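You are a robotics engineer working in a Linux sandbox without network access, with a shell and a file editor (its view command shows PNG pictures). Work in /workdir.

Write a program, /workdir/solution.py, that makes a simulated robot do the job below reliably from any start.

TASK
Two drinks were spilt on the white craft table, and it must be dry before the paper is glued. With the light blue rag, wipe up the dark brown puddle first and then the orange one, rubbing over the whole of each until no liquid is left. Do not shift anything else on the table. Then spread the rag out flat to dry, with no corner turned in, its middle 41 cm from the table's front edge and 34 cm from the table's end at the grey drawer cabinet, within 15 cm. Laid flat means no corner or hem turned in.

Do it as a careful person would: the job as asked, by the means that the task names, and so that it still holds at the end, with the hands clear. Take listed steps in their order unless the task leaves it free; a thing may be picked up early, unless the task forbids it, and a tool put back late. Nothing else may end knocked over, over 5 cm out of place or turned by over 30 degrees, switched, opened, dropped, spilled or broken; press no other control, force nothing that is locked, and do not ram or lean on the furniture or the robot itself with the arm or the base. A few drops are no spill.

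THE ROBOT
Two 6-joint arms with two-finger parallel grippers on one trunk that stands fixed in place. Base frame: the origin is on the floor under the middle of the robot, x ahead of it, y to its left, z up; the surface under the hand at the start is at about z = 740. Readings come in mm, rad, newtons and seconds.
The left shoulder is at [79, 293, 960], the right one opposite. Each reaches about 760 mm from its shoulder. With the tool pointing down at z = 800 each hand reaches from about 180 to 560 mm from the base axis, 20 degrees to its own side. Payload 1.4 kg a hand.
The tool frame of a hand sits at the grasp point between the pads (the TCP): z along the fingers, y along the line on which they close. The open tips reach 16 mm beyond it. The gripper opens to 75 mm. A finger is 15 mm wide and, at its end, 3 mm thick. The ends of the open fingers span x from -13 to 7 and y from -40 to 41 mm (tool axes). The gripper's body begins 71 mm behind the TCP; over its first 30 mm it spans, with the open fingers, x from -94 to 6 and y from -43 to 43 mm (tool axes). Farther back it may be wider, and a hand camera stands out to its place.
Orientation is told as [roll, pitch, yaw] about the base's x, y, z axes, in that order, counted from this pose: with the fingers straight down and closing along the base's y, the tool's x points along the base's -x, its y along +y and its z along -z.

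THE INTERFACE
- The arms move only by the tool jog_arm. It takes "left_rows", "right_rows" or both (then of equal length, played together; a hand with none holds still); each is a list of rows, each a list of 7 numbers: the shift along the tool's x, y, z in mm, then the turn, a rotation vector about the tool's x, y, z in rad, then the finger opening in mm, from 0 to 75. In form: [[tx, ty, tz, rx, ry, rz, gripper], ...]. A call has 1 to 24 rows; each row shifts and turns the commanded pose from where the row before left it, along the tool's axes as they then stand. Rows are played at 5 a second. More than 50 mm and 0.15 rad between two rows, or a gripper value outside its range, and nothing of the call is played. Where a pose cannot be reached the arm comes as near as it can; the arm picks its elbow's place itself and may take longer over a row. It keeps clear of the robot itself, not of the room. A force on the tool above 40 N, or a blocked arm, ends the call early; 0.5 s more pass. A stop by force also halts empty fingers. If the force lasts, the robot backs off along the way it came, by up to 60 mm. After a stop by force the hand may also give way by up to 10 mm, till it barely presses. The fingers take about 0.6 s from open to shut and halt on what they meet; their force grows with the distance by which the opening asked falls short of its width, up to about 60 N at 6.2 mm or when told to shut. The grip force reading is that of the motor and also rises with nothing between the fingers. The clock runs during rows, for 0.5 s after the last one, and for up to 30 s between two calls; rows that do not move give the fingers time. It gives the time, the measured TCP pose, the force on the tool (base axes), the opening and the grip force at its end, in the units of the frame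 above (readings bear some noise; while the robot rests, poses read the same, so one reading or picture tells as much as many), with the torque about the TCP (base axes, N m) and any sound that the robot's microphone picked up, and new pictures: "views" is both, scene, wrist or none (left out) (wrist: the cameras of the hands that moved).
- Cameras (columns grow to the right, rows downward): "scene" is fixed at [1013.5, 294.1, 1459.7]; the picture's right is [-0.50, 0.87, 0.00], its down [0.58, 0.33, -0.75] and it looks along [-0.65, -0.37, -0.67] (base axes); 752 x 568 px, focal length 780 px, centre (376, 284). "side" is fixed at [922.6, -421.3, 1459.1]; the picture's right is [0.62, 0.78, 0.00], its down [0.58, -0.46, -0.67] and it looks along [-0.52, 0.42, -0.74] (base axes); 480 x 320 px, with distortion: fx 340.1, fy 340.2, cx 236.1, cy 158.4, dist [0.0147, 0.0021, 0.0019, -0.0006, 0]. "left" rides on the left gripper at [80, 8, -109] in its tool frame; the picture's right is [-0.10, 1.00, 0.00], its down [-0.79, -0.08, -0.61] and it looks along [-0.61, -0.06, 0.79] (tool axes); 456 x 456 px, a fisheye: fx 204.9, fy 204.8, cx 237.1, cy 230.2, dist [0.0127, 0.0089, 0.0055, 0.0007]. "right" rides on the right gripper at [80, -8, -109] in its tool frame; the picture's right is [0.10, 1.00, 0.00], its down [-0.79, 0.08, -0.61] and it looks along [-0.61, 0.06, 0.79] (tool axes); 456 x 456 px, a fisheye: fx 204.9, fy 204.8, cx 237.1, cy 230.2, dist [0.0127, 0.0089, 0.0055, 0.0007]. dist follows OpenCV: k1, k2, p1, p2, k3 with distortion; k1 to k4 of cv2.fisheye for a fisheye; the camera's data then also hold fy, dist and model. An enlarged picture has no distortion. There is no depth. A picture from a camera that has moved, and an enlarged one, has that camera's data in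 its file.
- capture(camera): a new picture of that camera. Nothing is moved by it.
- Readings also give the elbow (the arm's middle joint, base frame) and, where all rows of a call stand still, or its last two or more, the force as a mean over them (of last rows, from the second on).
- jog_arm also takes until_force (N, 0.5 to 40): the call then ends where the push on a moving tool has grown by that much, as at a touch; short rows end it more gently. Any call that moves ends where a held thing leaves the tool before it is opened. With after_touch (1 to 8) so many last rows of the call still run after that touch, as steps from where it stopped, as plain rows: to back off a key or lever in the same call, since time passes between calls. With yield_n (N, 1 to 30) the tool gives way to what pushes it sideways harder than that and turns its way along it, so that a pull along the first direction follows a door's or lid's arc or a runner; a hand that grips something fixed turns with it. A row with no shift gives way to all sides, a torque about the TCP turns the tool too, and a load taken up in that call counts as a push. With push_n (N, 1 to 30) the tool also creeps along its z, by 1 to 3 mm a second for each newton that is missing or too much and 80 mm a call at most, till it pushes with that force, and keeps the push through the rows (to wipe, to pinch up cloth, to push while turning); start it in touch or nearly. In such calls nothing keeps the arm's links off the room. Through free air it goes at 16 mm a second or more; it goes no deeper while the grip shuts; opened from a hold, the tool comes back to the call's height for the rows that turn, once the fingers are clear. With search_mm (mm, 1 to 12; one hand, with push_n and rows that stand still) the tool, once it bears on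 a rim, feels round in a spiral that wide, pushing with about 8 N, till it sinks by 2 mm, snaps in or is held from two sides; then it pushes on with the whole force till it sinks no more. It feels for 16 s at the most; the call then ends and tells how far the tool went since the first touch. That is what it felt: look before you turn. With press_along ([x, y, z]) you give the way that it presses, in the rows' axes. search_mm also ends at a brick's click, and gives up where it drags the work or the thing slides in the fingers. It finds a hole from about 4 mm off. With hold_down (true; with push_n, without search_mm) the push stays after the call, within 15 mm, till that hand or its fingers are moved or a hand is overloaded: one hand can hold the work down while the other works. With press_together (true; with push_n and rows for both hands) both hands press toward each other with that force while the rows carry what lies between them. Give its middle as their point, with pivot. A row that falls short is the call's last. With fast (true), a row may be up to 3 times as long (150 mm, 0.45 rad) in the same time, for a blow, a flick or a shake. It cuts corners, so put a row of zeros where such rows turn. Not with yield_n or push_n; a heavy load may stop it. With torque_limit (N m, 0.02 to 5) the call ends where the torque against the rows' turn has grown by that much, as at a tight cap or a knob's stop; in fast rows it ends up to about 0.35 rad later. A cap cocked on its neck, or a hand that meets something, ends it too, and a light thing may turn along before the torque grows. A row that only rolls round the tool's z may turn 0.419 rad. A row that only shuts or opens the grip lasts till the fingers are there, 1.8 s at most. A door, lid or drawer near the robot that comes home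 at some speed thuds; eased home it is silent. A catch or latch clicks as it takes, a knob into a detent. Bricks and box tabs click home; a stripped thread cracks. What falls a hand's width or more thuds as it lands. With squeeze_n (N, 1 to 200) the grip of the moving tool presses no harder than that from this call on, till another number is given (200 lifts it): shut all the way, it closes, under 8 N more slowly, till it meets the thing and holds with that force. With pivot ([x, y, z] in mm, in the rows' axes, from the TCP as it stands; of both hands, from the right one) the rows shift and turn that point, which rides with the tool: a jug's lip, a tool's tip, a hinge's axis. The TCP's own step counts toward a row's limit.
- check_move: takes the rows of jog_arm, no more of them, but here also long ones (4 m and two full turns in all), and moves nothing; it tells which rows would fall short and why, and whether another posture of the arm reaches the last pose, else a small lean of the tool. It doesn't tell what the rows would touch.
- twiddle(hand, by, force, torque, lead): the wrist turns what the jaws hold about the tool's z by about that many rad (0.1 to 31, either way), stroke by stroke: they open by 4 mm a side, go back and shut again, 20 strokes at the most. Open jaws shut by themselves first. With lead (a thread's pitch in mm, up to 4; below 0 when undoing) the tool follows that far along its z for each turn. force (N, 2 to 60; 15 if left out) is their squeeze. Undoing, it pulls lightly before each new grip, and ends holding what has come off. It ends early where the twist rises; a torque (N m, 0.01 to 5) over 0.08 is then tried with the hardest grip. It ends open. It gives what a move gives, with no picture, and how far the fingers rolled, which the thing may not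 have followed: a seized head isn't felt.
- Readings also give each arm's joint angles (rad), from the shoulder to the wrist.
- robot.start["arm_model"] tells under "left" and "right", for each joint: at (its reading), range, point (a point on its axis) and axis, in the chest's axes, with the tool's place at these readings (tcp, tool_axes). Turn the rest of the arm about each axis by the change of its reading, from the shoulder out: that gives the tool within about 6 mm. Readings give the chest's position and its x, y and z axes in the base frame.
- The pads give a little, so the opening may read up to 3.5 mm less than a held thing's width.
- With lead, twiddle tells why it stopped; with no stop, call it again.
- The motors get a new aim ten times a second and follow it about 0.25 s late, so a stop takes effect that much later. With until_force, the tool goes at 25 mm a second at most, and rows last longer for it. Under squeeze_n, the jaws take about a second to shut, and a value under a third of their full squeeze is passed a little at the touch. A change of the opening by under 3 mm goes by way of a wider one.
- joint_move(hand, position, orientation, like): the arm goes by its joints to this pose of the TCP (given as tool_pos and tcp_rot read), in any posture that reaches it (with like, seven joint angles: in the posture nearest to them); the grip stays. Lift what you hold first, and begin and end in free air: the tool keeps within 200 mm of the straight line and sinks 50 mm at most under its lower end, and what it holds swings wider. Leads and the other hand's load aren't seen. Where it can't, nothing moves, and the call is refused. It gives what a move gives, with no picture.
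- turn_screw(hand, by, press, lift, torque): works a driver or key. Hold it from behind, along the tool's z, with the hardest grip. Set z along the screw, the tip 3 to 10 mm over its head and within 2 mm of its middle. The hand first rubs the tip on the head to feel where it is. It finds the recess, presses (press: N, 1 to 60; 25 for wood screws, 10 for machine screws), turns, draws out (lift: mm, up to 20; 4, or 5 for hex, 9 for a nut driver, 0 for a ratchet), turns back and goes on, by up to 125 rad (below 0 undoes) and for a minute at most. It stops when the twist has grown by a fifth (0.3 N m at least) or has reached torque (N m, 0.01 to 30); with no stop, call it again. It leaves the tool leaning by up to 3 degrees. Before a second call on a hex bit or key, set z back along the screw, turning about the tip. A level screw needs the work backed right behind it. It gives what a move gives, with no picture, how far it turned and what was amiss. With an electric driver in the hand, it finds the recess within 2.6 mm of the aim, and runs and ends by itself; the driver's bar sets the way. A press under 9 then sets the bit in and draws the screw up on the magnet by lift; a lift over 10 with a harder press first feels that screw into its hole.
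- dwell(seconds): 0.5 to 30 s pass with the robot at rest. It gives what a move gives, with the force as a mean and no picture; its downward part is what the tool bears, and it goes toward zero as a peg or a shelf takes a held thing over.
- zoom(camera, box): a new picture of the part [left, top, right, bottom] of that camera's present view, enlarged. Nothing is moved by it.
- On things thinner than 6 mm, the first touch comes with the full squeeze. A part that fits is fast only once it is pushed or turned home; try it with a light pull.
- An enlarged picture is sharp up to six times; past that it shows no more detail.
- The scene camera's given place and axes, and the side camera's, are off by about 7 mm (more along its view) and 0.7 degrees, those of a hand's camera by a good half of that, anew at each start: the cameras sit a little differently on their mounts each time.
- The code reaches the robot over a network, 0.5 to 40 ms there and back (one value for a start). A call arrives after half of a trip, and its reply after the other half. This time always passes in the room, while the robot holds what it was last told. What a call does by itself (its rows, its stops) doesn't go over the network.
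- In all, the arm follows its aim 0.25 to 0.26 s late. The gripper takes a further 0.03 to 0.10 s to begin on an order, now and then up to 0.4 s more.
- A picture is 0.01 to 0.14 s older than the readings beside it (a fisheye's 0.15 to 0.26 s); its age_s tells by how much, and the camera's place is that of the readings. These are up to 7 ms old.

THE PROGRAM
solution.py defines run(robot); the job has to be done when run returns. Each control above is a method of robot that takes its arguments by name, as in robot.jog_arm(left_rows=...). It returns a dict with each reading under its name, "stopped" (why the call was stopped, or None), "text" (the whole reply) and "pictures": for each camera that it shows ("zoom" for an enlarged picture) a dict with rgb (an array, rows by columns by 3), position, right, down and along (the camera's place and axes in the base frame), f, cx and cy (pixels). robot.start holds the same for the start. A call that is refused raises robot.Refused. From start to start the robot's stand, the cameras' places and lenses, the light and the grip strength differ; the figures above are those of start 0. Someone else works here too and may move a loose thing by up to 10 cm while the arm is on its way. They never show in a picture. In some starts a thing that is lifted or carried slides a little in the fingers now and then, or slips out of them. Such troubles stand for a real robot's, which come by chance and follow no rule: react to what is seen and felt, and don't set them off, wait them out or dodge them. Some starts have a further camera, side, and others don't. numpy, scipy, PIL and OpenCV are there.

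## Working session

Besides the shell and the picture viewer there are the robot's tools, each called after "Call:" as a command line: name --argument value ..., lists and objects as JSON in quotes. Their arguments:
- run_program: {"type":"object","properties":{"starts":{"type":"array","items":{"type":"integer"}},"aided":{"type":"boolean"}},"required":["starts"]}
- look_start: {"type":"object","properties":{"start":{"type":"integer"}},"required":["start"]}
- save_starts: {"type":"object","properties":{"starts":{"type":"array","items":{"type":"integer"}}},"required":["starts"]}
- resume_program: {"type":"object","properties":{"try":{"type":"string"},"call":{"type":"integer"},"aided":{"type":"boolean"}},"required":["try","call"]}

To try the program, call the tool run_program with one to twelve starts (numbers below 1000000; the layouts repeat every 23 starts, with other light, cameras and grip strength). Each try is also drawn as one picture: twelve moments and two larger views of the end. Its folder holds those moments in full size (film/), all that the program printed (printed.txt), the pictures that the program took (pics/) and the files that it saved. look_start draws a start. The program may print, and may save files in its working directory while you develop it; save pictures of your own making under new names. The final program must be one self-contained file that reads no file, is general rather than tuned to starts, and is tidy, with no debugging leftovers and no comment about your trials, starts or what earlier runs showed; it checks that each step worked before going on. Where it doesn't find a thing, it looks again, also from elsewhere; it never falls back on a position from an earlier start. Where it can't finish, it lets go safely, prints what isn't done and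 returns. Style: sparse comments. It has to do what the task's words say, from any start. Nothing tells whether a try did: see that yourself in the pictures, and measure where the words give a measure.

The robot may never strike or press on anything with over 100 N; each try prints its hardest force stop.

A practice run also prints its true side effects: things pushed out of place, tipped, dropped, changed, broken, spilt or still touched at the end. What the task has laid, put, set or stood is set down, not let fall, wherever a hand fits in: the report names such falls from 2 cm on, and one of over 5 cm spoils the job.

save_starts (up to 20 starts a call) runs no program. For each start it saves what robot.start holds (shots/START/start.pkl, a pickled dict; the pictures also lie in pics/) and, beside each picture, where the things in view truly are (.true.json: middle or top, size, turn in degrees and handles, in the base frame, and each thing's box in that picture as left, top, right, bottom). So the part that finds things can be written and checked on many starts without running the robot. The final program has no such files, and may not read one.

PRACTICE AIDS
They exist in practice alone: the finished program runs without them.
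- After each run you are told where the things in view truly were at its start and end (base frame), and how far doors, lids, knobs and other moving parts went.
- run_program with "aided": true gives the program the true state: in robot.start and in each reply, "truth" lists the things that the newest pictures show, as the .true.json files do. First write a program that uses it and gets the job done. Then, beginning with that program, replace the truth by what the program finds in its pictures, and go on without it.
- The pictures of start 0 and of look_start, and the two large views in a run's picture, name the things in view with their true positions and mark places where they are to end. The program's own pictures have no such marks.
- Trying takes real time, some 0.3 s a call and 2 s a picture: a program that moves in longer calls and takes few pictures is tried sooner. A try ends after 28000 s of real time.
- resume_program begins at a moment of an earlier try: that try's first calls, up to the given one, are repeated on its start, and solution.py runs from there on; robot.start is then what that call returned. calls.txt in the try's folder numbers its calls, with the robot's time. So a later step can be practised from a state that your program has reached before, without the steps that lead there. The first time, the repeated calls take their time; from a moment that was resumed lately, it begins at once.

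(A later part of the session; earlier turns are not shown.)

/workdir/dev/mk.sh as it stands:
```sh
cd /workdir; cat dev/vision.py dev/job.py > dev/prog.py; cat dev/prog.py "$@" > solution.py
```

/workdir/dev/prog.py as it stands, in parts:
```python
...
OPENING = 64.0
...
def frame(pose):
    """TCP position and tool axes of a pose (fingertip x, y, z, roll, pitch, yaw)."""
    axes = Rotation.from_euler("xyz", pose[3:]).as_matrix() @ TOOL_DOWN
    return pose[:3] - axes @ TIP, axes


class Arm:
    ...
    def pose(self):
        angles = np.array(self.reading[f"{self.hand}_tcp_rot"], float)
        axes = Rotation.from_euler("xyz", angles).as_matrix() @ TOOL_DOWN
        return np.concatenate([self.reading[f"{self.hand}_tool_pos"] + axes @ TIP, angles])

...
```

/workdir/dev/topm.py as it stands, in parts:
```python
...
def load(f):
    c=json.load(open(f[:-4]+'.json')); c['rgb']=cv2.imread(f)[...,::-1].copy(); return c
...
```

```bash
cd /workdir && cat dev/vision.py
```

```text
"""Wipe up two puddles with the rag, then leave the rag spread flat at its drying place.

The rag is never lifted. Two fingertips press it down just inside its leading hem and
draw it over the table, so the cloth stays in tension and does not ruck up.
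Lengths are in mm and angles in rad, in the base frame.
"""
from dataclasses import dataclass, replace
from itertools import product

import cv2
import numpy as np
from scipy import ndimage
from scipy.spatial.transform import Rotation

TABLE_Z = 740.0
FROM_FRONT, FROM_END, PLACE_TOLERANCE = 410.0, 340.0, 150.0

CELL = 2.0
ORIGIN = np.array([0.0, -700.0])
MAP = ORIGIN + CELL * np.stack(np.mgrid[:450, :700], axis=-1)
AHEAD = (np.abs(MAP[..., 0] - 400) < 200) & (np.abs(MAP[..., 1]) < 300)
TABLE, THING, HIDDEN = 1, 2, 3

TOOL_DOWN = np.diag([-1.0, 1.0, -1.0])
TIP = np.array([-3.0, 0.0, 16.0])  # between the fingertips, in the tool frame
OPENING = 64.0
PUSH_N = 3.0
HEM = 21.0  # the fingertips press this far inside the rag's outline
LAG = 12.0  # sliding fingertips trail their command by about this much
WEAVE = OPENING / 2 + LAG
HOVER_Z, LOOK_Z, PARK_Z = TABLE_Z + 55, TABLE_Z + 150, TABLE_Z + 260
MAX_TILT, MAX_TILT_INWARD = 0.55, 0.35  # a tilted wrist folds up when it is drawn backward


class Unfinished(Exception):
    """A step of the job could not be done."""


def norm(vector):
    return float(np.linalg.norm(vector))


def unit(vector):
    return vector / max(norm(vector), 1e-9)


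def heading(angle):
    return np.array([np.cos(angle), np.sin(angle)])


def bearing(vector):
    return float(np.arctan2(vector[1], vector[0]))


def square_to(way):
    return np.array([-way[1], way[0]])


def wrap(angle, period):
    return (angle + period / 2) % period - period / 2


def sample(layer, points):
    """Values of a map layer at points of the table."""
    cells = np.rint((np.asarray(points) - ORIGIN) / CELL).astype(int)
    cells = np.clip(cells, 0, np.array(layer.shape) - 1)
    return layer[cells[..., 0], cells[..., 1]]


def area_of(mask):
    return float(mask.sum()) * CELL ** 2


def disc(centre, radius):
    return np.linalg.norm(MAP - centre, axis=-1) < radius


def hull(points):
    mask = np.zeros(MAP.shape[:2], np.uint8)
    cells = np.rint((points - ORIGIN) / CELL).astype(np.int32)
    return cv2.fillConvexPoly(mask, cv2.convexHull(cells[:, ::-1].copy()), 1).astype(bool)


def depth_inside(mask):
    return CELL * np.minimum(cv2.distanceTransform(mask.astype(np.uint8), cv2.DIST_L2, 5), 1000)


def shrink(mask, by):
    return depth_inside(mask) > by


def grow(mask, by):
    return ~shrink(~mask, by)


def blobs(mask, smallest, largest):
    """The connected parts of a mask with an area between the two limits."""
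    _, labels, stats, _ = cv2.connectedComponentsWithStats(mask.astype(np.uint8), connectivity=4)
    areas = stats[:, cv2.CC_STAT_AREA] * CELL ** 2
    return [labels == i for i in range(1, len(areas)) if smallest < areas[i] < largest]


def project(picture, points):
    """Pixel coordinates of points, and which of them lie in the picture."""
    offset = points - np.asarray(picture["position"])
    x, y, z = (offset @ np.asarray(picture[axis]) for axis in ("right", "down", "along"))
    off_axis = np.arctan2(np.hypot(x, y), z)
    if picture.get("model") == "fisheye":
        bent = off_axis * np.polyval([*picture["dist"][::-1], 1], off_axis ** 2)
        u, v = np.array([x, y]) * bent / np.maximum(np.hypot(x, y), 1e-6)
    else:
        u, v = np.array([x, y]) / np.maximum(z, 1)
        k1, k2, p1, p2, k3 = picture.get("dist", [0] * 5)
        r2 = u * u + v * v
        gain = np.polyval([k3, k2, k1, 1], r2)
        u, v = (u * gain + 2 * p1 * u * v + p2 * (r2 + 2 * u * u),
                v * gain + 2 * p2 * u * v + p1 * (r2 + 2 * v * v))
    column = picture["cx"] + picture["f"] * u - 0.5
    row = picture["cy"] + picture.get("fy", picture["f"]) * v - 0.5
    height, width = picture["rgb"].shape[:2]
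    seen = (off_axis < 1.1) & (column >= 0) & (column <= width - 1) & (row >= 0) & (row <= height - 1)
    return np.where(seen, column, 0).astype(np.float32), np.where(seen, row, 0).astype(np.float32), seen


def table_white(colours):
    """The colour of the well-lit table, taken where it is not overexposed."""
    level = np.percentile(colours.sum(axis=1), 85)
    off = np.abs(colours.sum(axis=1) - level) + 1000 * (colours.max(axis=1) > 252)
    return np.median(colours[np.argsort(off)[:1500]], axis=0)


def span(values, longest):
    """The range of the values, or, where that is too long, the stretch of it that holds the most."""
    values = np.sort(values)
    counts = np.searchsorted(values, values + longest) - np.arange(len(values))
    first = counts.argmax()
    return np.percentile(values[first:first + counts[first]], [0.3, 99.7])


@dataclass
class Rag:
    corners: np.ndarray  # of the rectangle around the cloth
    mask: np.ndarray
    whole: bool  # all of it was in sight
    creased: float  # area shaded by ridges
    longest: float  # no side can be longer than this

    @property
    def centre(self):
        return self.corners.mean(axis=0)

    @property
    def sides(self):
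        return self.corners - np.roll(self.corners, 1, axis=0)

    @property
    def area(self):
        return area_of(self.mask)

    def at(self, centre):
        return replace(self, corners=self.corners + centre - self.centre)

    def extent(self, way):
        return float(((self.corners - self.centre) @ way).max())

    def bluntness(self):
        """Area in the outermost 15 mm of the bluntest corner, against that of a right angle."""
        reach = MAP[self.mask] @ np.transpose([unit(corner - self.centre) for corner in self.corners])
        return (reach > reach.max(axis=0) - 15).sum(axis=0).max() * CELL ** 2 / 15 ** 2


@dataclass(eq=False)
class Puddle:
    name: str
    centre: np.ndarray
    radius: float


class View:
    """A picture redrawn as a map of the table top, with colours relative to the table's white."""

    def __init__(self, picture):
        column, row, self.seen = project(picture, np.dstack([MAP, np.full(MAP.shape[:2], TABLE_Z + 3)]))
        rgb = cv2.remap(picture["rgb"], column, row, cv2.INTER_LINEAR).astype(np.float32)
        rgb = cv2.GaussianBlur(rgb, (0, 0), 0.7) + 3
        white = table_white(rgb[AHEAD & self.seen] if (AHEAD & self.seen).any() else rgb.reshape(-1, 3))
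        rgb = np.minimum(rgb / white, 258 / white.max())
        soft = cv2.GaussianBlur(rgb, (0, 0), 0.8)
        self.warm = np.log(soft[..., 0] / soft[..., 2])
        self.green = np.log(soft[..., 1] / soft[..., 2])
        self.light = soft.mean(axis=-1) * self.seen
        self.even = np.hypot(*np.gradient(np.log(self.light + 0.01))) < 0.03
        self.blue = (self.warm < -0.1) & (self.green < -0.035) & (self.light > 0.3)

        # Sure patches of each kind spread out as far as the sharpest edge between them.
        daylight = cv2.morphologyEx(np.minimum(self.light, 1), cv2.MORPH_CLOSE, np.ones((101, 101), np.uint8))
        neutral = (np.abs(self.warm) < 0.06) & (np.abs(self.green) < 0.04)
        self.white = neutral & (self.light > 0.87 * np.maximum(daylight, 0.75))
        coloured = ((self.warm < -0.085) | (self.warm > 0.17)) & (self.light > 0.33) | (self.warm > 0.45)
        seeds = np.zeros(self.seen.shape, np.int32)
        seeds[shrink(self.white, 3)] = TABLE
        seeds[shrink(self.light < 0.3, 3)] = HIDDEN
        seeds[shrink(coloured | self.dim_islands(), 3)] = THING
        seeds[~self.seen] = HIDDEN
        cv2.watershed(np.clip(255 + 100 * np.log(rgb / 1.2), 0, 255).astype(np.uint8), seeds)
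        self.table = seeds == TABLE
        self.things = seeds == THING
        self.hidden = seeds == HIDDEN

    def dim_islands(self):
        """Even patches set off from brighter ground by a sharp edge, as the soaked rag is and a shadow is not."""
        lit = self.light > 0.33
        islands = np.zeros_like(lit)
        for patch in blobs(shrink(self.even & lit, 3), 3000, 30000):
            reach = depth_inside(~patch)
            rim = self.light[(reach > 10) & (reach < 15) & lit]
            if rim.size and np.percentile(rim, 70) > 1.15 * np.median(self.light[patch & ~shrink(patch, 4)]):
                islands |= patch
        return islands

    def rag(self, known=None):
        """The light blue cloth; where it is known to lie it may be stained all over."""
        best, best_score = None, 0.1
        for core in blobs(shrink(self.things, 5), 4000, 45000):
            mask = ndimage.binary_fill_holes(grow(core, 12) & self.things)
            rim = grow(mask, 8) & ~grow(mask, 3)
            pale = np.median(self.light[mask]) > 0.33 and np.median(self.warm[mask]) > -0.3
            score = self.blue[mask].mean()
            if known:
                score += 1 - norm(MAP[mask].mean(axis=0) - known.centre) / 200
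            if score > best_score and pale and self.table[rim].mean() > (0.15 if known else 0.4):
                rag = self.outline(mask, rim, known.longest if known else np.inf)
                if norm(rag.sides[0]) < 2.2 * norm(rag.sides[1]) < 2.2 ** 2 * norm(rag.sides[0]):
                    best, best_score = rag, score
        return best

    def outline(self, mask, rim, longest):
        """Fit a rectangle to the cloth; the hems that border on bare table give its direction."""
        slope = np.gradient(cv2.GaussianBlur(mask.astype(np.float32), (0, 0), 2.5))
        outward = (slope[0] + 1j * slope[1])[rim & ~grow(self.hidden, 8)]
        angle = np.angle(np.sum(outward ** 4)) / 4
        axes = np.array([heading(angle), heading(angle + np.pi / 2)])
        (near, far), (right, left) = (span(MAP[mask] @ axis, longest) for axis in axes)
        corners = np.array([[near, right], [far, right], [far, left], [near, left]]) @ axes
        mask = mask & grow(hull(corners), 5)
        cloth = mask | (hull(MAP[mask]) & ~self.table)
        creased = area_of(shrink(cloth, 10) & ~self.even)
        return Rag(corners, cloth, bool(self.hidden[rim].mean() < 0.02), creased, longest)

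    def puddles(self):
        """Warm-coloured patches lying free on the table, told apart by how dark they are."""
        found = []
        liquid = self.warm > 0.3
        for mask in blobs(ndimage.binary_fill_holes(shrink(grow(liquid, 6), 6)), 600, 12000):
            warm, green, light = (np.median(layer[mask & liquid]) for layer in (self.warm, self.green, self.light))
            centre, radius = cv2.minEnclosingCircle(MAP[mask].astype(np.float32))
            compact = area_of(mask) > 0.3 * np.pi * radius ** 2
            free = self.table[grow(mask, 20) & ~grow(mask, 8)].mean() > 0.85
            if compact and free and warm > 0.4 and 0.33 < green / warm < 0.72 and light < 0.68:
                found.append(Puddle("brown" if light < 0.42 else "orange", np.array(centre), radius))
        return found

    def edge(self, outward):
        """The table's edge that faces about that way, as (visible length, normal, distance from the origin)."""
        points = MAP[shrink(self.seen, 14)]

        def beyond(layer, distance):
            return sample(layer, points + distance * outward)

        points = points[beyond(self.light, -6) > 1.15 * beyond(self.light, 6)]
        points = points[beyond(self.table, -8) & (beyond(self.light, -8) > 0.45)]
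        for distance in range(30, 240, 30):
            points = points[~beyond(self.white, distance) | (beyond(self.light, distance) < 0.85)]
        best = (0.0, outward, 0.0)
        for turn in np.radians(np.arange(-20, 20.1, 0.5)):
            normal = heading(bearing(outward) + turn)
            counts, limits = np.histogram(points @ normal, bins=1200, range=(-1200, 1200))
            lengths = ndimage.uniform_filter1d(counts * CELL, 7)
            if lengths.max() > best[0]:
                best = (lengths.max(), normal, limits[lengths.argmax()] + CELL / 2)
        return best

    def liquid(self, puddle, zone):
        """Mask of the drops in a zone and of any film at a puddle's place; None if that is out of sight."""
        cloth = blobs(self.things, 6000, np.inf)
        bare = zone & ~grow(np.any([self.hidden, *cloth], axis=0), 8)
        place = disc(puddle.centre, puddle.radius)
        if bare[place].mean() < 0.9:
            return None
        warm, green = (layer - np.median(layer[bare & ~place]) for layer in (self.warm, self.green))
        film = np.median(warm[place & bare]) > 0.04
        return (bare & (warm > 0.15) & (green > 0.3 * warm)) | (place & film)
```

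```bash
cd /workdir && cat dev/dbg.py dev/var.py dev/t4.py dev/rot.py; ls runs | tail -30; cut -c1-220 runs/015_start6/log.txt | head -80
```

```text
# ---- debug wrappers (dev only)
import functools, time, traceback
_log=open('log.txt','w'); _state={}
def log(*a): print(*a,file=_log,flush=True)
def _f(v):
    if isinstance(v,np.ndarray) and v.dtype==bool: return f'mask{v.sum()*4}'
    if isinstance(v,np.ndarray): return str(v.round(0).astype(int).tolist()) if v.size<9 else '..'
    if isinstance(v,Rag): return f"Rag c={v.centre.round()} s={np.linalg.norm(v.sides,axis=1)[:2].round()} a={np.degrees(wrap(bearing(v.sides[0]),np.pi/2)):.0f} A={v.mask.sum()*4/100:.0f} b={v.bluntness():.2f} cr={v.creased:.0f} {'W' if v.whole else ''}"
    if isinstance(v,Stroke): return f"{v.arm.hand} yaw={v.yaw:.2f} grip={v.grip.round()} shift={v.shift.round()} e={v.effort:.2f}"
    if isinstance(v,Puddle): return v.name
    if isinstance(v,(list,tuple)): return '['+','.join(_f(x) for x in v[:3])+']'
    if isinstance(v,View): return 'view'
    if isinstance(v,float): return f'{v:.3g}'
    return str(v)
def _wrap(cls,name,after=None):
    fn=getattr(cls,name)
    @functools.wraps(fn)
    def w(self,*a,**k):
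        r=fn(self,*a,**k)
        log(f"{_state.get('t',0):6.1f} {name}({','.join(_f(x) for x in a)}) -> {_f(r)}", after(self) if after else '')
        return r
    setattr(cls,name,w)
for _n in('draw','find_rag','is_flat'): _wrap(Job,_n,lambda s:_f(s.rag))
for _n in('take_hold','draw_beside','smooth'): _wrap(Job,_n)
_wrap(Job,'leftover'); 
_wrap(Job,'survey',lambda s:f"place={s.place.round()} {[(p.name,p.centre.round(),round(p.radius)) for p in s.puddles]} flat={s.flat_area/100:.0f} longest={s.rag.longest:.0f}")
_wrap(Arm,'slide',lambda s:f"pose={s.pose()[:3].round()} {s.pose()[3:].round(2)}")
class _Robot:
    def __init__(s,r): s._r=r; s.start=r.start; s.Refused=r.Refused
    def __getattr__(s,n):
        fn=getattr(s._r,n)
        def w(**k):
            r=fn(**k); _state['t']=r.get('clock',_state.get('t',0))
            if r.get('stopped'): log('STOPPED',r['stopped'][:150])
            if 'out of reach' in r['text']: log('REACH',[x for x in r['text'].split('\n') if 'out of reach' in x][0][:170])
            for t in r.get('truth') or []:
                if 'rag' in t['name'] and n=='capture':
                    k=np.array(t['corners']); m=f"          true {t['centre']} top {t['top_z']} sides {np.linalg.norm(k-np.roll(k,1,0),axis=1).round()} z {k[:,2]}"
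                    if m!=_state.get('m'): log(m); _state['m']=m
            return r
        return w
_run=run
def run(robot): _run(_Robot(robot))

_survey=Job.survey
def _sv(s):
    _survey(s)
    h=int(abs(s.robot.start['left_tool_pos'][0])*10); old=s.rag
    d=np.array([(-70,-60),(0,-100),(55,-80),(-100,0),(45,5),(-50,0)][h//2%6],float)
    log('DISPLACE',d, s.fixed_cameras); s.draw(old.centre+d); s.look_at(old.centre); s.rag=old; log('---- belief reset')
Job.survey=_sv
def run(robot):
    r=_Robot(robot)
    if int(abs(r.start['left_tool_pos'][0])*10)%2:
        r.start=dict(r.start); r.start['pictures']={k:v for k,v in r.start['pictures'].items() if k!='side'}
    _run(r)
# kinematic planner test: displaced/rotated rag, noisy strokes
import sys; sys.path.insert(0,'dev')
from prog import *
import pickle, glob, json, time
from multiprocessing import Pool
cv2.setNumThreads(1)
class R: pass
def rot(rag,a):
    c=rag.centre; M=np.array([[np.cos(a),np.sin(a)],[-np.sin(a),np.cos(a)]]); return replace(rag,corners=(rag.corners-c)@M+c)
class J(Job):
    def draw(s,goal,weave=0.):
        st=s.plan(s.rag,goal,s.blocked(),weave); s.n+=1
        if st is None: s.log.append('noplan'); return False
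        for a in s.arms: a.parked=a is not st.arm
        s.log.append(f"{st.arm.hand[0]}{'w' if weave else ''}{(goal).round().astype(int).tolist()}")
        s.rag=rot(s.rag.at(goal+s.rng.normal(0,12,2)),np.radians(s.rng.normal(0,18))); return norm(s.rag.centre-goal)<45
    def leftover(s,p): s.draw_beside(p); return None
    def is_flat(s): return True
def one(s):
    f=f'shots/{s}/start.pkl'; d=pickle.load(open(f,'rb')); t=json.load(open(f.replace('start.pkl','pics/000_left.true.json')))
    T=np.array([th['top'] for th in t['things'] if 'table' in th['name']][0][:2])
    views=[View(d['pictures'][c]) for c in ('scene','side','left','right')]; out=[]
    r=R(); r.start=d; j=J(r); j.rng=np.random.default_rng(s); j.find_puddles(views); j.find_place(views)
    r0=[x for x in (v.rag() for v in views) if x and x.whole and sample(j.on_table,x.centre)][0]; j.rag=r0; j.update_free(views)
    for k in range(int(sys.argv[1])):
        while True:
            o=j.rng.uniform(-100,100,2)*(k>0)
            if norm(o)<100 and o[1]<25 and not(o[0]>65 and o[1]>-60) and norm(o+[-47,246]-[-214,60])>140: break
        j.rag=rot(r0.at(T+[-47,246]+o),j.rng.uniform(-.5,.5)*(k>0)); j.wet=list(j.puddles); j.n=0; j.log=[]; t0=time.process_time()
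        try: j.wipe(); j.wipe(); j.spread(); res='ok'
        except Unfinished as x: res=str(x)
        out.append((s,T.tolist(),o.round().tolist(),res,j.n,round(norm(j.rag.centre-T)),round(time.process_time()-t0,1),' '.join(j.log),j.rag.centre.round()))
    return out
if __name__=='__main__':
    O=sum(Pool(2).map(one,[int(x) for x in sys.argv[2].split(',')]),[])
    print(len(O),'fail',sum(o[3]!='ok' for o in O),'strokes',np.percentile([o[4] for o in O],[0,50,90,100]),'dist',np.percentile([o[5] for o in O if o[3]=='ok'],[50,90,100]),'cpu',np.percentile([o[6] for o in O],[50,100]))
    for o in O:
        if o[3]!='ok' or o[4]>18: print(o)
    print(O[0])
import sys,glob,re,numpy as np
R=[]
for d in sorted(sum([glob.glob(p) for p in sys.argv[1].split(',')],[])):
    o=[]; th=None
    for l in open(d+'/log.txt'):
        m=re.search(r'take_hold\((\w+) yaw=(\S+) grip=.*shift=\[(.*?)\].*True',l)
        if m: th=(m[1],float(m[2]),np.array(m[3].split(),float))
        m=re.search(r'draw\((.*?)\) -> \w+ Rag.* a=(\S+)',l)
        if m and th:
            w=lambda a:(a+45)%90-45
            mis=w(np.degrees(np.arctan2(th[2][1],th[2][0])-th[1])); rot=w(float(m[2])-np.degrees(th[1])); weave=re.search(r',(\d\d)$',m[1]) is not None
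            o.append(f"{th[0][0]}{'w' if weave else ''}{mis:+.0f}:{rot:+.0f}"); R.append((mis,rot,weave)); th=None
    print(d[5:],' '.join(o))
R=np.array(R); print('rms',R[:,1].std(), '>20:',(abs(R[:,1])>20).mean())
012_start2
012_start3
012_start5
012_start7
013_start3
014_start7
015_start10
015_start11
015_start12
015_start13
015_start14
015_start15
015_start16
015_start17
015_start4
015_start6
015_start8
015_start9
016_start100
016_start101
016_start102
016_start103
016_start104
016_start105
016_start18
016_start19
016_start20
016_start21
016_start22
016_start6
   0.0 lift() -> None z=1002
   3.7 lift() -> None z=935
          true [539.0, 216.0, 743.0] top 746.0 sides [146. 147. 147. 147.] z [746. 743. 743. 743.]
   5.7 find_rag([view,view,view]) -> None Rag c=[531. 214.] s=[157. 153.] a=1 A=238 b=1.87 cr=52 W
   5.7 survey() -> None place=[579. -45.] [('brown', array([364.,  24.]), 38), ('orange', array([ 396., -158.]), 32)] flat=235 longest=165
   5.7 run_up(brown) -> [[-3, 152],[0, -21]] 
          true [539.0, 216.0, 743.0] top 746.0 sides [146. 147. 147. 147.] z [746. 743. 743. 744.]
  13.7 take_hold(left yaw=0.02 grip=[477. 200.] shift=[-170.  -34.] e=0.02,None) -> True 
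  16.6 slide([[295, 164]]) -> True pose=[327. 155. 743.] [-0.03 -0.1   0.02]
  18.1 lift() -> None z=797
          true [368.0, 178.0, 743.0] top 746.0 sides [146. 147. 148. 148.] z [746. 743. 743. 743.]
  18.1 draw([361, 175],None) -> True Rag c=[359. 172.] s=[153. 150.] a=1 A=223 b=2.08 cr=3292 
  26.7 take_hold(left yaw=-1.59 grip=[367. 121.] shift=[  -9. -170.] e=0.00,brown) -> True 
  29.4 slide([[358, -61]]) -> True pose=[357. -49. 746.] [ 0.    0.03 -1.61]
  30.9 lift() -> None z=792
          true [337.0, 22.0, 743.0] top 746.0 sides [144. 147. 148. 147.] z [746. 743. 743. 743.]
  30.9 draw([364, 3],brown,0) -> True Rag c=[334.  28.] s=[158. 163.] a=16 A=257 b=2.28 cr=60 
          true [337.0, 22.0, 743.0] top 746.0 sides [144. 148. 146. 146.] z [746. 743. 743. 743.]
  37.9 take_hold(left yaw=-1.24 grip=[331.  84.] shift=[ 24. 157.] e=0.09,brown) -> True 
  40.6 slide([[357, 253]]) -> True pose=[361. 244. 742.] [ 0.   -0.04 -1.23]
  42.1 lift() -> None z=799
          true [342.0, 178.0, 743.0] top 746.0 sides [146. 146. 147. 144.] z [743. 743. 743. 746.]
  42.1 draw([354, 181],brown) -> True Rag c=[334. 174.] s=[163. 153.] a=-5 A=242 b=2.84 cr=3244 
          true [342.0, 178.0, 743.0] top 746.0 sides [146. 146. 147. 143.] z [743. 743. 743. 746.]
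  49.2 take_hold(left yaw=-1.71 grip=[342. 121.] shift=[  19. -170.] e=0.03,brown) -> True 
  59.1 slide([[396, 78],[310, 56],[399, 54]]) -> True pose=[355. -44. 745.] [-0.02  0.07 -1.72]
  60.7 lift() -> None z=788
          true [328.0, 21.0, 743.0] top 746.0 sides [137. 146. 147. 147.] z [746. 743. 743. 743.]
  60.7 draw([357, 8],brown,44) -> True Rag c=[325.  27.] s=[159. 163.] a=17 A=253 b=2.95 cr=0 
  67.8 take_hold(left yaw=-1.21 grip=[324.  82.] shift=[ 34. 159.] e=0.12,brown) -> True 
  70.5 slide([[360, 253]]) -> True pose=[360. 244. 741.] [-0.01 -0.04 -1.19]
  72.0 lift() -> None z=800
          true [353.0, 184.0, 743.0] top 750.0 sides [144. 145. 145. 147.] z [745. 743. 743. 743.]
  72.0 draw([354, 181],brown) -> True Rag c=[345. 180.] s=[160. 152.] a=11 A=234 b=4.30 cr=3108 
  72.0 lift() -> None z=800
  74.2 liquid(brown,mask51468) -> mask0 
  74.2 liquid(brown,mask51468) -> mask0 
  74.2 liquid(brown,mask51468) -> None 
  74.2 liquid(brown,mask51468) -> mask0 
  74.2 leftover(brown) -> None 
  74.2 run_up(orange) -> [[-28, 145],[2, -13]] 
  82.7 take_hold(left yaw=-1.39 grip=[360. 135.] shift=[  16. -204.] e=0.10,None) -> True 
  86.2 slide([[376, -81]]) -> True pose=[375. -59. 746.] [ 0.   -0.06 -1.39]
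  87.7 lift() -> None z=789
          true [327.0, -6.0, 743.0] top 747.0 sides [142. 146. 145. 144.] z [746. 743. 743. 744.]
  89.6 lift() -> None z=818
  91.2 find_rag([view]) -> None Rag c=[320.  -1.] s=[155. 148.] a=-41 A=231 b=1.97 cr=48 W
  91.2 draw([367, -13],None) -> False Rag c=[320.  -1.] s=[155. 148.] a=-41 A=231 b=1.97 cr=48 W
  91.2 lift() -> None z=894
```

```bash
cd /workdir && python3 dev/rot.py 'runs/015*,runs/016*' | cut -c1-200; grep -n -B6 -A4 STOPPED runs/016_start104/log.txt | cut -c1-230
```

```text
015_start10 l+6:+0 l-5:+1 l+2:+1 lw-1:-1 l+3:+2 l+5:-0 r-1:-2 l+5:+4 rw-1:-16 l+26:+5 l-3:-0
015_start11 l+9:+1 l-5:-1 l+2:+5 lw-5:+0 l-5:+2 l-4:-0 r-2:-5 r+6:+2 rw-3:-29 r+41:+8 r-0:-33 r-30:+8
015_start12 l+9:-0 l-3:+0 l-1:-4 lw+5:-0 l+4:-8 l+30:-0 r+2:+22 r-21:-6 rw-8:+7 r-19:-5 r-11:-9
015_start13 l+12:-1 l-6:+1 l-3:-6 lw+7:+6 l-5:-7 l+23:-0 r-4:-4 r+4:+5 rw-8:-17 r+27:+12 r-8:+2
015_start14 l+11:+7 l-14:+1 l-10:-4 lw-3:-5 l-0:-3 l+17:-0 r-1:-6 r+9:+21 rw-31:-21 r+19:+9 r-11:-3
015_start15 l+8:+0 l-6:+1 l-0:-2 lw+1:-1 l+3:-2 l+18:-0 r-2:+2 r+1:+1 rw-5:-14 r+21:+7 r-4:-5
015_start16 l+6:-1 l-5:+1 l+1:+1 lw-2:-4 l+5:+4 l+10:+1 r-3:+4 r-5:+2 rw-10:-4 r+2:+3 r-17:-6
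015_start17 l+7:-0 l-3:+1 l+2:+0 lw+0:-2 l+2:-0 l+11:+0 r-4:+5 r-4:+3 rw-8:-5 r+4:+3 r-17:-7
015_start4 l+7:+0 l-3:+1 l+3:+1 lw-2:-8 l+14:+6 l+14:-30 r+20:-9 r+41:+0 rw+34:-15 r-37:+6 l-32:+8
015_start6 l+10:-0 l-2:+17 l-28:-24 lw+14:+25 l-33:-10 l-6:+39
015_start8 l+5:+1 l-6:+0 l+4:+2 lw-0:-1 l+2:+2 l+2:-0 r+3:+21 r-21:+1 rw-16:+4 r-19:-0 r-34:-12
015_start9 l+10:+1 l-2:-0 l-1:-7 lw+8:+5 l-0:-7 l+3:+3 r+25:-1 r+23:+2 rw+19:+5 r+16:+3 r-21:-2
016_start100 l-3:+0 l-28:-1 l+1:+2 lw-3:-16 l+7:+3 l+11:-1 r+5:+19 r-5:+2 rw-1:+8 r-10:+1 r+31:+3
016_start101 l+6:-0 l+0:+4 l-2:-13 lw+16:+7 l-4:-11 l+14:+2 r+26:-3 r-1:+29 r-29:-8 rw+3:-4 r+2:+14 r-23:-5 r-41:-0
016_start102 l+9:-0 l-6:+2 l-0:+0 lw-1:-5 l+1:-0 l+13:-0 r-1:-2 r-7:-3 rw+6:+4 r+2:-8 r-22:+4
016_start103 l+5:-3 l+23:+1 l+6:+6 lw-5:-7 l+0:+4 l+3:-3 r-5:-6 r-6:-2 rw+11:+4 r-2:-8 r-20:+4
016_start104 l-2:+1 l+24:-0 l+13:+11 lw-17:-42 l+9:+5 l+7:-5 r+34:+5 r-15:-4 rw+4:+16 r-10:-16 r-39:-0 l+40:-0
016_start105 l-2:+0 l+15:-1 l-7:+4 l-7:-17 l+21:-1 lw+3:+9 l-11:-21 l+15:-1 l+26:+2 r+14:-4 r-6:-1 rw+9:+8 r+3:-5 r-24:+5
016_start18 l+11:+2 l-9:-26 l+10:+3 lw-4:-9 l-0:+3 l+11:-5 r+25:-6 r-15:-3 rw+3:+11 r+8:-0 r-17:-5
016_start19 l+9:-1 l-12:+2 l-4:-5 lw+4:-3 l-3:-9 l+17:+1 r+25:-4 r-2:+22 r-26:-3 rw-4:-1 r-3:+1 r-11:+1
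016_start20 l-3:-1 l-24:+4 l-3:-6 lw+5:+3 l-5:-7 l+23:-0 r+3:-5 r-6:+4 rw-4:+1 l-5:-14 r-0:-5 r+5:-5
016_start21 l+14:+0 l-10:+1 l-5:-0 lw-3:-0 l-3:-0 l+11:+2 r-1:+14 r-2:-1 rw-8:-1 r-2:+1 r-24:-7
016_start22 l+41:-2 l-21:+1 l+2:-1 l+1:+3 lw-6:-8 l+4:+3 l+8:-31 r+21:-8 r-7:-4 rw+2:+18 r+8:-8 r-8:+4
016_start6 l-7:-1 l+19:-2 l+2:+29 l-17:-23 l+25:-0 lw+0:+40 l+44:-11 lw-10:+11
rms 9.425118974186619 >20: 0.07142857142857142
10-  27.5 find_rag([view]) -> None Rag c=[483. 120.] s=[159. 157.] a=3 A=249 b=1.78 cr=0 W
11-  27.5 take_hold(left yaw=0.05 grip=[433. 212.] shift=[-186.  -38.] e=0.01) -> False 
12-  27.5 draw([304, 183]) -> False Rag c=[483. 120.] s=[159. 157.] a=3 A=249 b=1.78 cr=0 W
13-  27.5 draw_beside(brown) -> [316, 32] 
14-          true [489.0, 118.0, 743.0] top 746.0 sides [147. 147. 147. 147.] z [746. 743. 743. 744.]
15-  35.0 take_hold(left yaw=0.06 grip=[424. 100.] shift=[-166.  -88.] e=0.09) -> True 
16:STOPPED stopped in row 12 (left hand): the arm was blocked (arm near the robot's body); the commanded pose is now the measured one
17-REACH left hand out of reach, approached as far as the arm can: row 12 (row 12: the arm would meet the robot's body; short by 13.0 mm and 0.0 rad)
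18-  38.1 slide([[248, 7]]) -> False pose=[289.  16. 746.] [-0.01 -0.06  0.06]
19-          true [346.0, 32.0, 743.0] top 746.0 sides [146. 147. 147. 144.] z [746. 743. 743. 743.]
20-  39.6 draw([316, 32],0) -> True Rag c=[348.  34.] s=[158. 165.] a=3 A=253 b=2.15 cr=3028 
```

```bash
cd /workdir && cat > dev/chk.py <<'EOF'

def run(robot):
    import re
    for hand in ('left','right'):
        arm=Arm(robot,hand); sg=1 if hand=='left' else -1
        for yaw in (-1.57,-1.0,-0.5,0,0.5,1.0,1.57):
            out=[]
            for y in (-100,0,100,200):
                xs=list(range(330,130,-10))
                poses=[arm.pose(),np.array([340,sg*y,800,0,0,sg*yaw])]+[np.array([x,sg*y,744,0,0,sg*yaw]) for x in xs]
                fr=[frame(p) for p in poses]
                rows=[[*(a.T@(e-s)).tolist(),*Rotation.from_matrix(a.T@t).as_rotvec().tolist(),OPENING] for (s,a),(e,t) in zip(fr,fr[1:])]
                try:
                    t=robot.check_move(**{hand+'_rows':rows})['text']
                except robot.Refused as e:
                    t='REF '+str(e)
                if yaw==0 and y==0: print(t[:600])
                m=re.search(r'row (\d+)',t)
                out.append((y,xs[int(m[1])-2] if m and int(m[1])>1 else (m[1] if m else None),'B' if 'body' in t else ('-' if not m else t[m.start():m.start()+70])))
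            print(hand,yaw,out)
EOF
sh dev/mk.sh dev/chk.py
```

```text
(no output)
```

Call:
run_program --starts '[104]'

```text
start 104: the program ran to its end; ended at 2 s after 56 calls; force stops 0; side effects: none; picture: runs/017_start104/film.png
truly, at the start (base frame, mm): blue rag middle [489.0, 216.0, 743.0]; left of the table top [535.0, -30.0, 740.0], turned -90.0 degrees; pine shelf block middle [662.0, 225.0, 749.0], turned -94.0 degrees
truly, at the end (base frame, mm): blue rag middle [489.0, 216.0, 743.0]; left of the table top [535.0, -30.0, 740.0], turned -90.0 degrees; pine shelf block middle [662.0, 225.0, 749.0], turned -94.0 degrees
re reaches the last pose from here)
left 0 [(-100, '1', 'row 1, 2, 3, 4, 5, 6, 7, 8, 9, 10, 11, 12, 13, 14, 15, 16, 17, 18, 19,'), (0, 250, 'row 10, 11, 12, 13, 14, 15, 16, 17, 18, 19, 20, 21 (row 10: the arm wo'), (100, 170, 'B'), (200, 190, 'B')]
left 0.5 [(-100, '1', 'row 1, 2, 3, 4, 5, 6, 7, 8, 9, 10, 11, 12, 13, 14, 15, 16, 17, 18, 19,'), (0, 190, 'B'), (100, 190, 'B'), (200, 190, 'B')]
left 1.0 [(-100, '1', 'row 1, 2, 3, 4, 5, 6, 7, 8, 9, 10, 11, 12, 13, 14, 15, 16, 17, 18, 19,'), (0, 210, 'B'), (100, 210, 'B'), (200, 210, 'B')]
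left 1.57 [(-100, '1', 'row 1, 2, 3, 4, 5, 6, 7, 8, 9, 10, 11, 12, 13, 14, 15, 16, 17, 18, 19,'), (0, '1', 'row 1, 2, 3, 4, 5, 6, 7, 8, 9, 10, 11, 12, 13, 14, 15, 16, 17, 18, 19,'), (100, 330, 'row 2, 3, 4, 5, 6, 7, 8, 9, 10, 11, 12, 13, 14, 15, 16, 17, 18, 19, 20'), (200, 220, 'B')]
right -1.57 [(-100, '1', 'row 1, 2, 3, 4, 5, 6, 7, 8, 9, 10, 11, 12, 13, 14, 15, 16, 17, 18, 19,'), (0, '1', 'row 1, 2, 3, 4, 5, 6, 7, 8, 9, 10, 11, 12, 13, 14, 15, 16, 17, 18, 19,'), (100, 220, 'B'), (200, 220, 'B')]
right -1.0 [(-100, '1', 'row 1, 2, 3, 4, 5, 6, 7, 8, 9, 10, 11, 12, 13, 14, 15, 16, 17, 18, 19,'), (0, '1', 'row 1, 2, 3, 4, 5, 6, 7, 8, 9, 10, 11, 12, 13, 14, 15, 16, 17, 18, 19,'), (100, 210, 'B'), (200, 210, 'B')]
right -0.5 [(-100, '1', 'row 1, 2, 3, 4, 5, 6, 7, 8, 9, 10, 11, 12, 13, 14, 15, 16, 17, 18, 19,'), (0, '1', 'row 1, 2, 3, 4, 5, 6, 7, 8, 9, 10, 11, 12, 13, 14, 15, 16, 17, 18, 19,'), (100, 190, 'B'), (200, 190, 'B')]
right hand would fall short: row 1, 2, 3, 4, 5, 6, 7, 8, 9, 10, 11, 12, 13, 14, 15, 16, 17, 18, 19, 20, 21 (row 1: the arm would meet the other arm; short by 8.0 mm and 0.0 rad; no clear posture reaches the last pose from here)
right 0 [(-100, '1', 'row 1, 2, 3, 4, 5, 6, 7, 8, 9, 10, 11, 12, 13, 14, 15, 16, 17, 18, 19,'), (0, '1', 'row 1, 2, 3, 4, 5, 6, 7, 8, 9, 10, 11, 12, 13, 14, 15, 16, 17, 18, 19,'), (100, 170, 'B'), (200, 190, 'B')]
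right 0.5 [(-100, '1', 'row 1, 2, 3, 4, 5, 6, 7, 8, 9, 10, 11, 12, 13, 14, 15, 16, 17, 18, 19,'), (0, 190, 'B'), (100, 190, 'B'), (200, 190, 'B')]
right 1.0 [(-100, '1', 'row 1, 2, 3, 4, 5, 6, 7, 8, 9, 10, 11, 12, 13, 14, 15, 16, 17, 18, 19,'), (0, 210, 'B'), (100, 210, 'B'), (200, 210, 'B')]
right 1.57 [(-100, '1', 'row 1, 2, 3, 4, 5, 6, 7, 8, 9, 10, 11, 12, 13, 14, 15, 16, 17, 18, 19,'), (0, '1', 'row 1, 2, 3, 4, 5, 6, 7, 8, 9, 10, 11, 12, 13, 14, 15, 16, 17, 18, 19,'), (100, 330, 'row 2, 3, 4, 5, 6, 7, 8, 9, 10, 11, 12, 13, 14, 15, 16, 17, 18, 19, 20'), (200, 220, 'B')]
```

```bash
cd /workdir && sed -E "s/row ([0-9]+)(, [0-9]+)+,?/row \1../g" runs/017_start104/printed.txt | cut -c1-260 | head -9; python3 - <<'EOF'
import pickle,numpy as np
d=pickle.load(open('shots/104/start.pkl','rb'))
m=d['arm_model']['left']
print(np.round(m['point']),m['range'])
EOF
```

```text
left -1.57 [(-100, '1', 'row 1..'), (0, '1', 'row 1..'), (100, 220, 'B'), (200, 220, 'B')]
left -1.0 [(-100, '1', 'row 1..'), (0, '1', 'row 1..'), (100, 210, 'B'), (200, 210, 'B')]
left -0.5 [(-100, '1', 'row 1..'), (0, '1', 'row 1..'), (100, 190, 'B'), (200, 190, 'B')]
left hand would fall short: row 10.. (row 10: the arm would meet the other arm; short by 11.0 mm and 0.0 rad; no clear posture reaches the last pose from here)
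left 0 [(-100, '1', 'row 1..'), (0, 250, 'row 10.. (row 10: the arm wo'), (100, 170, 'B'), (200, 190, 'B')]
left 0.5 [(-100, '1', 'row 1..'), (0, 190, 'B'), (100, 190, 'B'), (200, 190, 'B')]
left 1.0 [(-100, '1', 'row 1..'), (0, 210, 'B'), (100, 210, 'B'), (200, 210, 'B')]
left 1.57 [(-100, '1', 'row 1..'), (0, '1', 'row 1..'), (100, 330, 'row 2..'), (200, 220, 'B')]
right -1.57 [(-100, '1', 'row 1..'), (0, '1', 'row 1..'), (100, 220, 'B'), (200, 220, 'B')]
[[ 60. 300. -41.]
 [ 77. 289.   0.]
 [ 77. 289.   0.]
 [145. 246. 251.]
 [358. 111. 268.]
 [391.  90. 194.]
 [358. 111. 159.]] [[-2.58309, 3.01942], [-1.53589, 2.05949], [0.0, 0.0], [0.03491, 3.05433], [-1.53589, 1.53589], [0.03491, 3.10669], [-2.05949, 2.05949]]
```

```bash
cd /workdir && grep -A1 -h REACH runs/01[2-6]*/log.txt | grep -v '^--' | sed -E 's/out of reach, approached as far as the arm can//; s/the arm would//' | cut -c1-150 | head -40; grep -h STOPPED runs/01[2-6]*/log.txt | cut -c1-150; grep -h ' slide' runs/01[5-6]*/log.txt | grep -E 'slide\(\[\[2[0-9][0-9],' | cut -c1-110 | sort -k2 | head -20
```

```text
REACH left hand : row 11 (row 11:  meet the robot's body; short by 14.0 mm and 0.0 rad)
  15.6 slide([[245, 225]]) -> True pose=[291. 219. 743.] [-0.03 -0.1   0.08]
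REACH left hand : row 11 (row 11:  meet the robot's body; short by 10.0 mm and 0.0 rad)
  16.5 slide([[231, 167]]) -> True pose=[279. 164. 742.] [-0.02 -0.06  0.05]
REACH left hand : row 11 (row 11:  meet the robot's body; short by 10.0 mm and 0.0 rad)
  15.7 slide([[250, 171]]) -> True pose=[282. 165. 742.] [-0.01 -0.06 -0.03]
REACH left hand : row 11 (row 11:  meet the robot's body; short by 14.0 mm and 0.0 rad)
  16.3 slide([[245, 213]]) -> True pose=[284. 211. 742.] [-0.01 -0.07  0.07]
REACH left hand : row 11 (row 11:  meet the robot's body; short by 7.0 mm and 0.0 rad)
  16.3 slide([[233, 222]]) -> True pose=[287. 222. 743.] [-0.02 -0.09  0.08]
REACH left hand : row 11 (row 11:  meet the robot's body; short by 18.0 mm and 0.0 rad)
  16.5 slide([[242, 168]]) -> True pose=[282. 164. 742.] [-0.02 -0.06  0.04]
REACH left hand : row 11 (row 11:  meet the robot's body; short by 3.0 mm and 0.0 rad)
  16.0 slide([[239, 163]]) -> True pose=[283. 158. 743.] [-0.02 -0.07  0.04]
REACH left hand : row 11 (row 11:  meet the robot's body; short by 10.0 mm and 0.0 rad)
  16.7 slide([[250, 159]]) -> True pose=[285. 153. 743.] [-0.03 -0.08  0.02]
REACH left hand : row 10 (row 10:  meet the robot's body; short by 3.0 mm and 0.0 rad)
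  16.3 slide([[254, 174]]) -> True pose=[286. 168. 743.] [-0.02 -0.08  0.04]
REACH left hand : row 11 (row 11:  meet the robot's body; short by 14.0 mm and 0.0 rad)
  16.4 slide([[248, 170]]) -> True pose=[288. 165. 743.] [-0.02 -0.08  0.05]
REACH left hand : row 10 (row 10:  meet the robot's body; short by 3.0 mm and 0.0 rad)
  15.8 slide([[241, 173]]) -> True pose=[286. 168. 743.] [-0.03 -0.08  0.02]
REACH left hand : row 11 (row 11:  meet the robot's body; short by 17.0 mm and 0.0 rad)
  15.6 slide([[243, 164]]) -> True pose=[286. 156. 743.] [-0.04 -0.08  0.08]
REACH left hand : row 11 (row 11:  meet the robot's body; short by 14.0 mm and 0.0 rad)
  16.0 slide([[244, 224]]) -> True pose=[284. 220. 742.] [-0.02 -0.07  0.06]
REACH left hand : row 10 (row 10:  meet the robot's body; short by 4.0 mm and 0.0 rad)
  16.7 slide([[235, 164]]) -> True pose=[281. 162. 743.] [-0.03 -0.07  0.13]
REACH left hand : row 11 (row 11:  meet the robot's body; short by 3.0 mm and 0.0 rad)
  18.3 slide([[239, 215]]) -> True pose=[286. 213. 743.] [-0.02 -0.08  0.07]
REACH left hand : row 11 (row 11:  meet the robot's body; short by 3.0 mm and 0.0 rad)
  37.8 slide([[259, 17]]) -> True pose=[281.   9. 745.] [-0.03 -0.04  0.01]
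REACH left hand : row 12 (row 12:  meet the robot's body; short by 13.0 mm and 0.0 rad)
  38.1 slide([[248, 7]]) -> False pose=[289.  16. 746.] [-0.01 -0.06  0.06]
REACH left hand : row 8 (row 8:  meet the robot's body; short by 3.0 mm and 0.0 rad)
  28.7 slide([[244, 161]]) -> True pose=[294. 160. 743.] [-0.02 -0.11  0.02]
REACH left hand : row 11 (row 11:  meet the robot's body; short by 14.0 mm and 0.0 rad)
  17.8 slide([[247, 172]]) -> True pose=[281. 167. 743.] [-0.02 -0.06  0.  ]
REACH left hand : row 10 (row 10:  meet the robot's body; short by 10.0 mm and 0.0 rad)
  16.0 slide([[248, 179]]) -> True pose=[291. 174. 742.] [-0.02 -0.1   0.02]
STOPPED stopped in row 12 (left hand): the arm was blocked (arm near the robot's body); the commanded pose is now the measured one
  16.3 slide([[233, 222]]) -> True pose=[287. 222. 743.] [-0.02 -0.09  0.08]
  16.7 slide([[235, 164]]) -> True pose=[281. 162. 743.] [-0.03 -0.07  0.13]
  16.0 slide([[239, 163]]) -> True pose=[283. 158. 743.] [-0.02 -0.07  0.04]
  18.3 slide([[239, 215]]) -> True pose=[286. 213. 743.] [-0.02 -0.08  0.07]
  15.8 slide([[241, 173]]) -> True pose=[286. 168. 743.] [-0.03 -0.08  0.02]
  16.5 slide([[242, 168]]) -> True pose=[282. 164. 742.] [-0.02 -0.06  0.04]
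  15.6 slide([[243, 164]]) -> True pose=[286. 156. 743.] [-0.04 -0.08  0.08]
  28.7 slide([[244, 161]]) -> True pose=[294. 160. 743.] [-0.02 -0.11  0.02]
  16.0 slide([[244, 224]]) -> True pose=[284. 220. 742.] [-0.02 -0.07  0.06]
  17.8 slide([[247, 172]]) -> True pose=[281. 167. 743.] [-0.02 -0.06  0.  ]
  16.4 slide([[248, 170]]) -> True pose=[288. 165. 743.] [-0.02 -0.08  0.05]
  16.0 slide([[248, 179]]) -> True pose=[291. 174. 742.] [-0.02 -0.1   0.02]
  38.1 slide([[248, 7]]) -> False pose=[289.  16. 746.] [-0.01 -0.06  0.06]
  16.7 slide([[250, 159]]) -> True pose=[285. 153. 743.] [-0.03 -0.08  0.02]
  16.3 slide([[250, 164]]) -> True pose=[283. 161. 742.] [-0.01 -0.07 -0.02]
  39.2 slide([[252, 199]]) -> True pose=[282. 186. 742.] [-0.04 -0.06  0.04]
  16.3 slide([[254, 174]]) -> True pose=[286. 168. 743.] [-0.02 -0.08  0.04]
 100.6 slide([[256, 236]]) -> True pose=[265. 220. 742.] [-0.02 -0.04 -0.7 ]
  37.8 slide([[259, 17]]) -> True pose=[281.   9. 745.] [-0.03 -0.04  0.01]
  54.0 slide([[264, 218]]) -> True pose=[282. 196. 743.] [ 0.01 -0.12 -1.02]
```

```bash
cd /workdir; grep -v '   true' runs/016_start6/log.txt | cut -c1-200 | tail -22; cat runs/016_start6/printed.txt; ls runs/016_start6/pics | tail -30
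```

```text
  30.6 draw_beside(brown) -> [353, -3] 
  39.5 take_hold(left yaw=-1.61 grip=[355. 114.] shift=[  -1. -174.] e=0.00) -> True 
  42.5 slide([[353, -72]]) -> True pose=[354. -59. 746.] [-0.    0.03 -1.62]
  44.1 draw([353, -3],0) -> True Rag c=[319.  20.] s=[159. 163.] a=27 A=255 b=3.57 cr=0 
  51.4 take_hold(left yaw=-1.05 grip=[298.  70.] shift=[-31. 137.] e=0.02) -> True 
  54.0 slide([[264, 218]]) -> True pose=[282. 196. 743.] [ 0.01 -0.12 -1.02]
  55.5 draw([283, 152]) -> True Rag c=[271. 129.] s=[161. 154.] a=7 A=221 b=4.87 cr=2584 
  63.9 take_hold(left yaw=0.13 grip=[324. 153.] shift=[61. 39.] e=0.10) -> True 
  65.6 slide([[395, 198]]) -> True pose=[387. 194. 743.] [-0.01  0.02  0.14]
  67.2 draw([334, 169]) -> True Rag c=[330. 167.] s=[162. 160.] a=7 A=260 b=1.78 cr=564 W
  67.2 draw_beside(brown) -> [354, 0] 
  76.1 take_hold(left yaw=-1.47 grip=[343. 116.] shift=[  19. -173.] e=0.00) -> True 
  86.3 slide([[391, 65],[305, 43],[394, 41]]) -> True pose=[354. -60. 746.] [ 0.01  0.   -1.49]
  91.7 find_rag([view]) -> None Rag c=[290.   6.] s=[156. 149.] a=-44 A=231 b=2.28 cr=0 W
  91.7 draw([354, 0],44) -> False Rag c=[290.   6.] s=[156. 149.] a=-44 A=231 b=2.28 cr=0 W
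  97.7 take_hold(left yaw=-0.72 grip=[264.  54.] shift=[ -7. 170.] e=0.28) -> True 
 100.6 slide([[256, 236]]) -> True pose=[265. 220. 742.] [-0.02 -0.04 -0.7 ]
 102.2 draw([282, 173]) -> True Rag c=[279. 156.] s=[155. 151.] a=38 A=220 b=3.70 cr=3280 
 102.2 draw_beside(brown) -> [356, 8] 
 109.6 take_hold(left yaw=-0.95 grip=[312. 115.] shift=[  74. -156.] e=0.04) -> True 
 119.6 slide([[373, 75],[298, 26],[383, 53]]) -> True pose=[380. -49. 745.] [-0.02 -0.05 -0.95]
 121.2 draw([356, 8],44) -> True Rag c=[337.   2.] s=[162. 161.] a=-43 A=259 b=1.78 cr=52 
Not done: wipe up the brown puddle; wipe up the orange puddle; spread the rag out (there is no free way for the rag).
052_left.json
052_left.png
056_left.json
056_left.png
058_left.json
058_left.png
064_left.json
064_left.png
068_left.json
068_left.png
070_left.json
070_left.png
076_left.json
076_left.png
082_left.json
082_left.png
085_left.json
085_left.png
088_left.json
088_left.png
092_left.json
092_left.png
096_left.json
096_left.png
098_left.json
098_left.png
104_left.json
104_left.png
109_left.json
109_left.png
```

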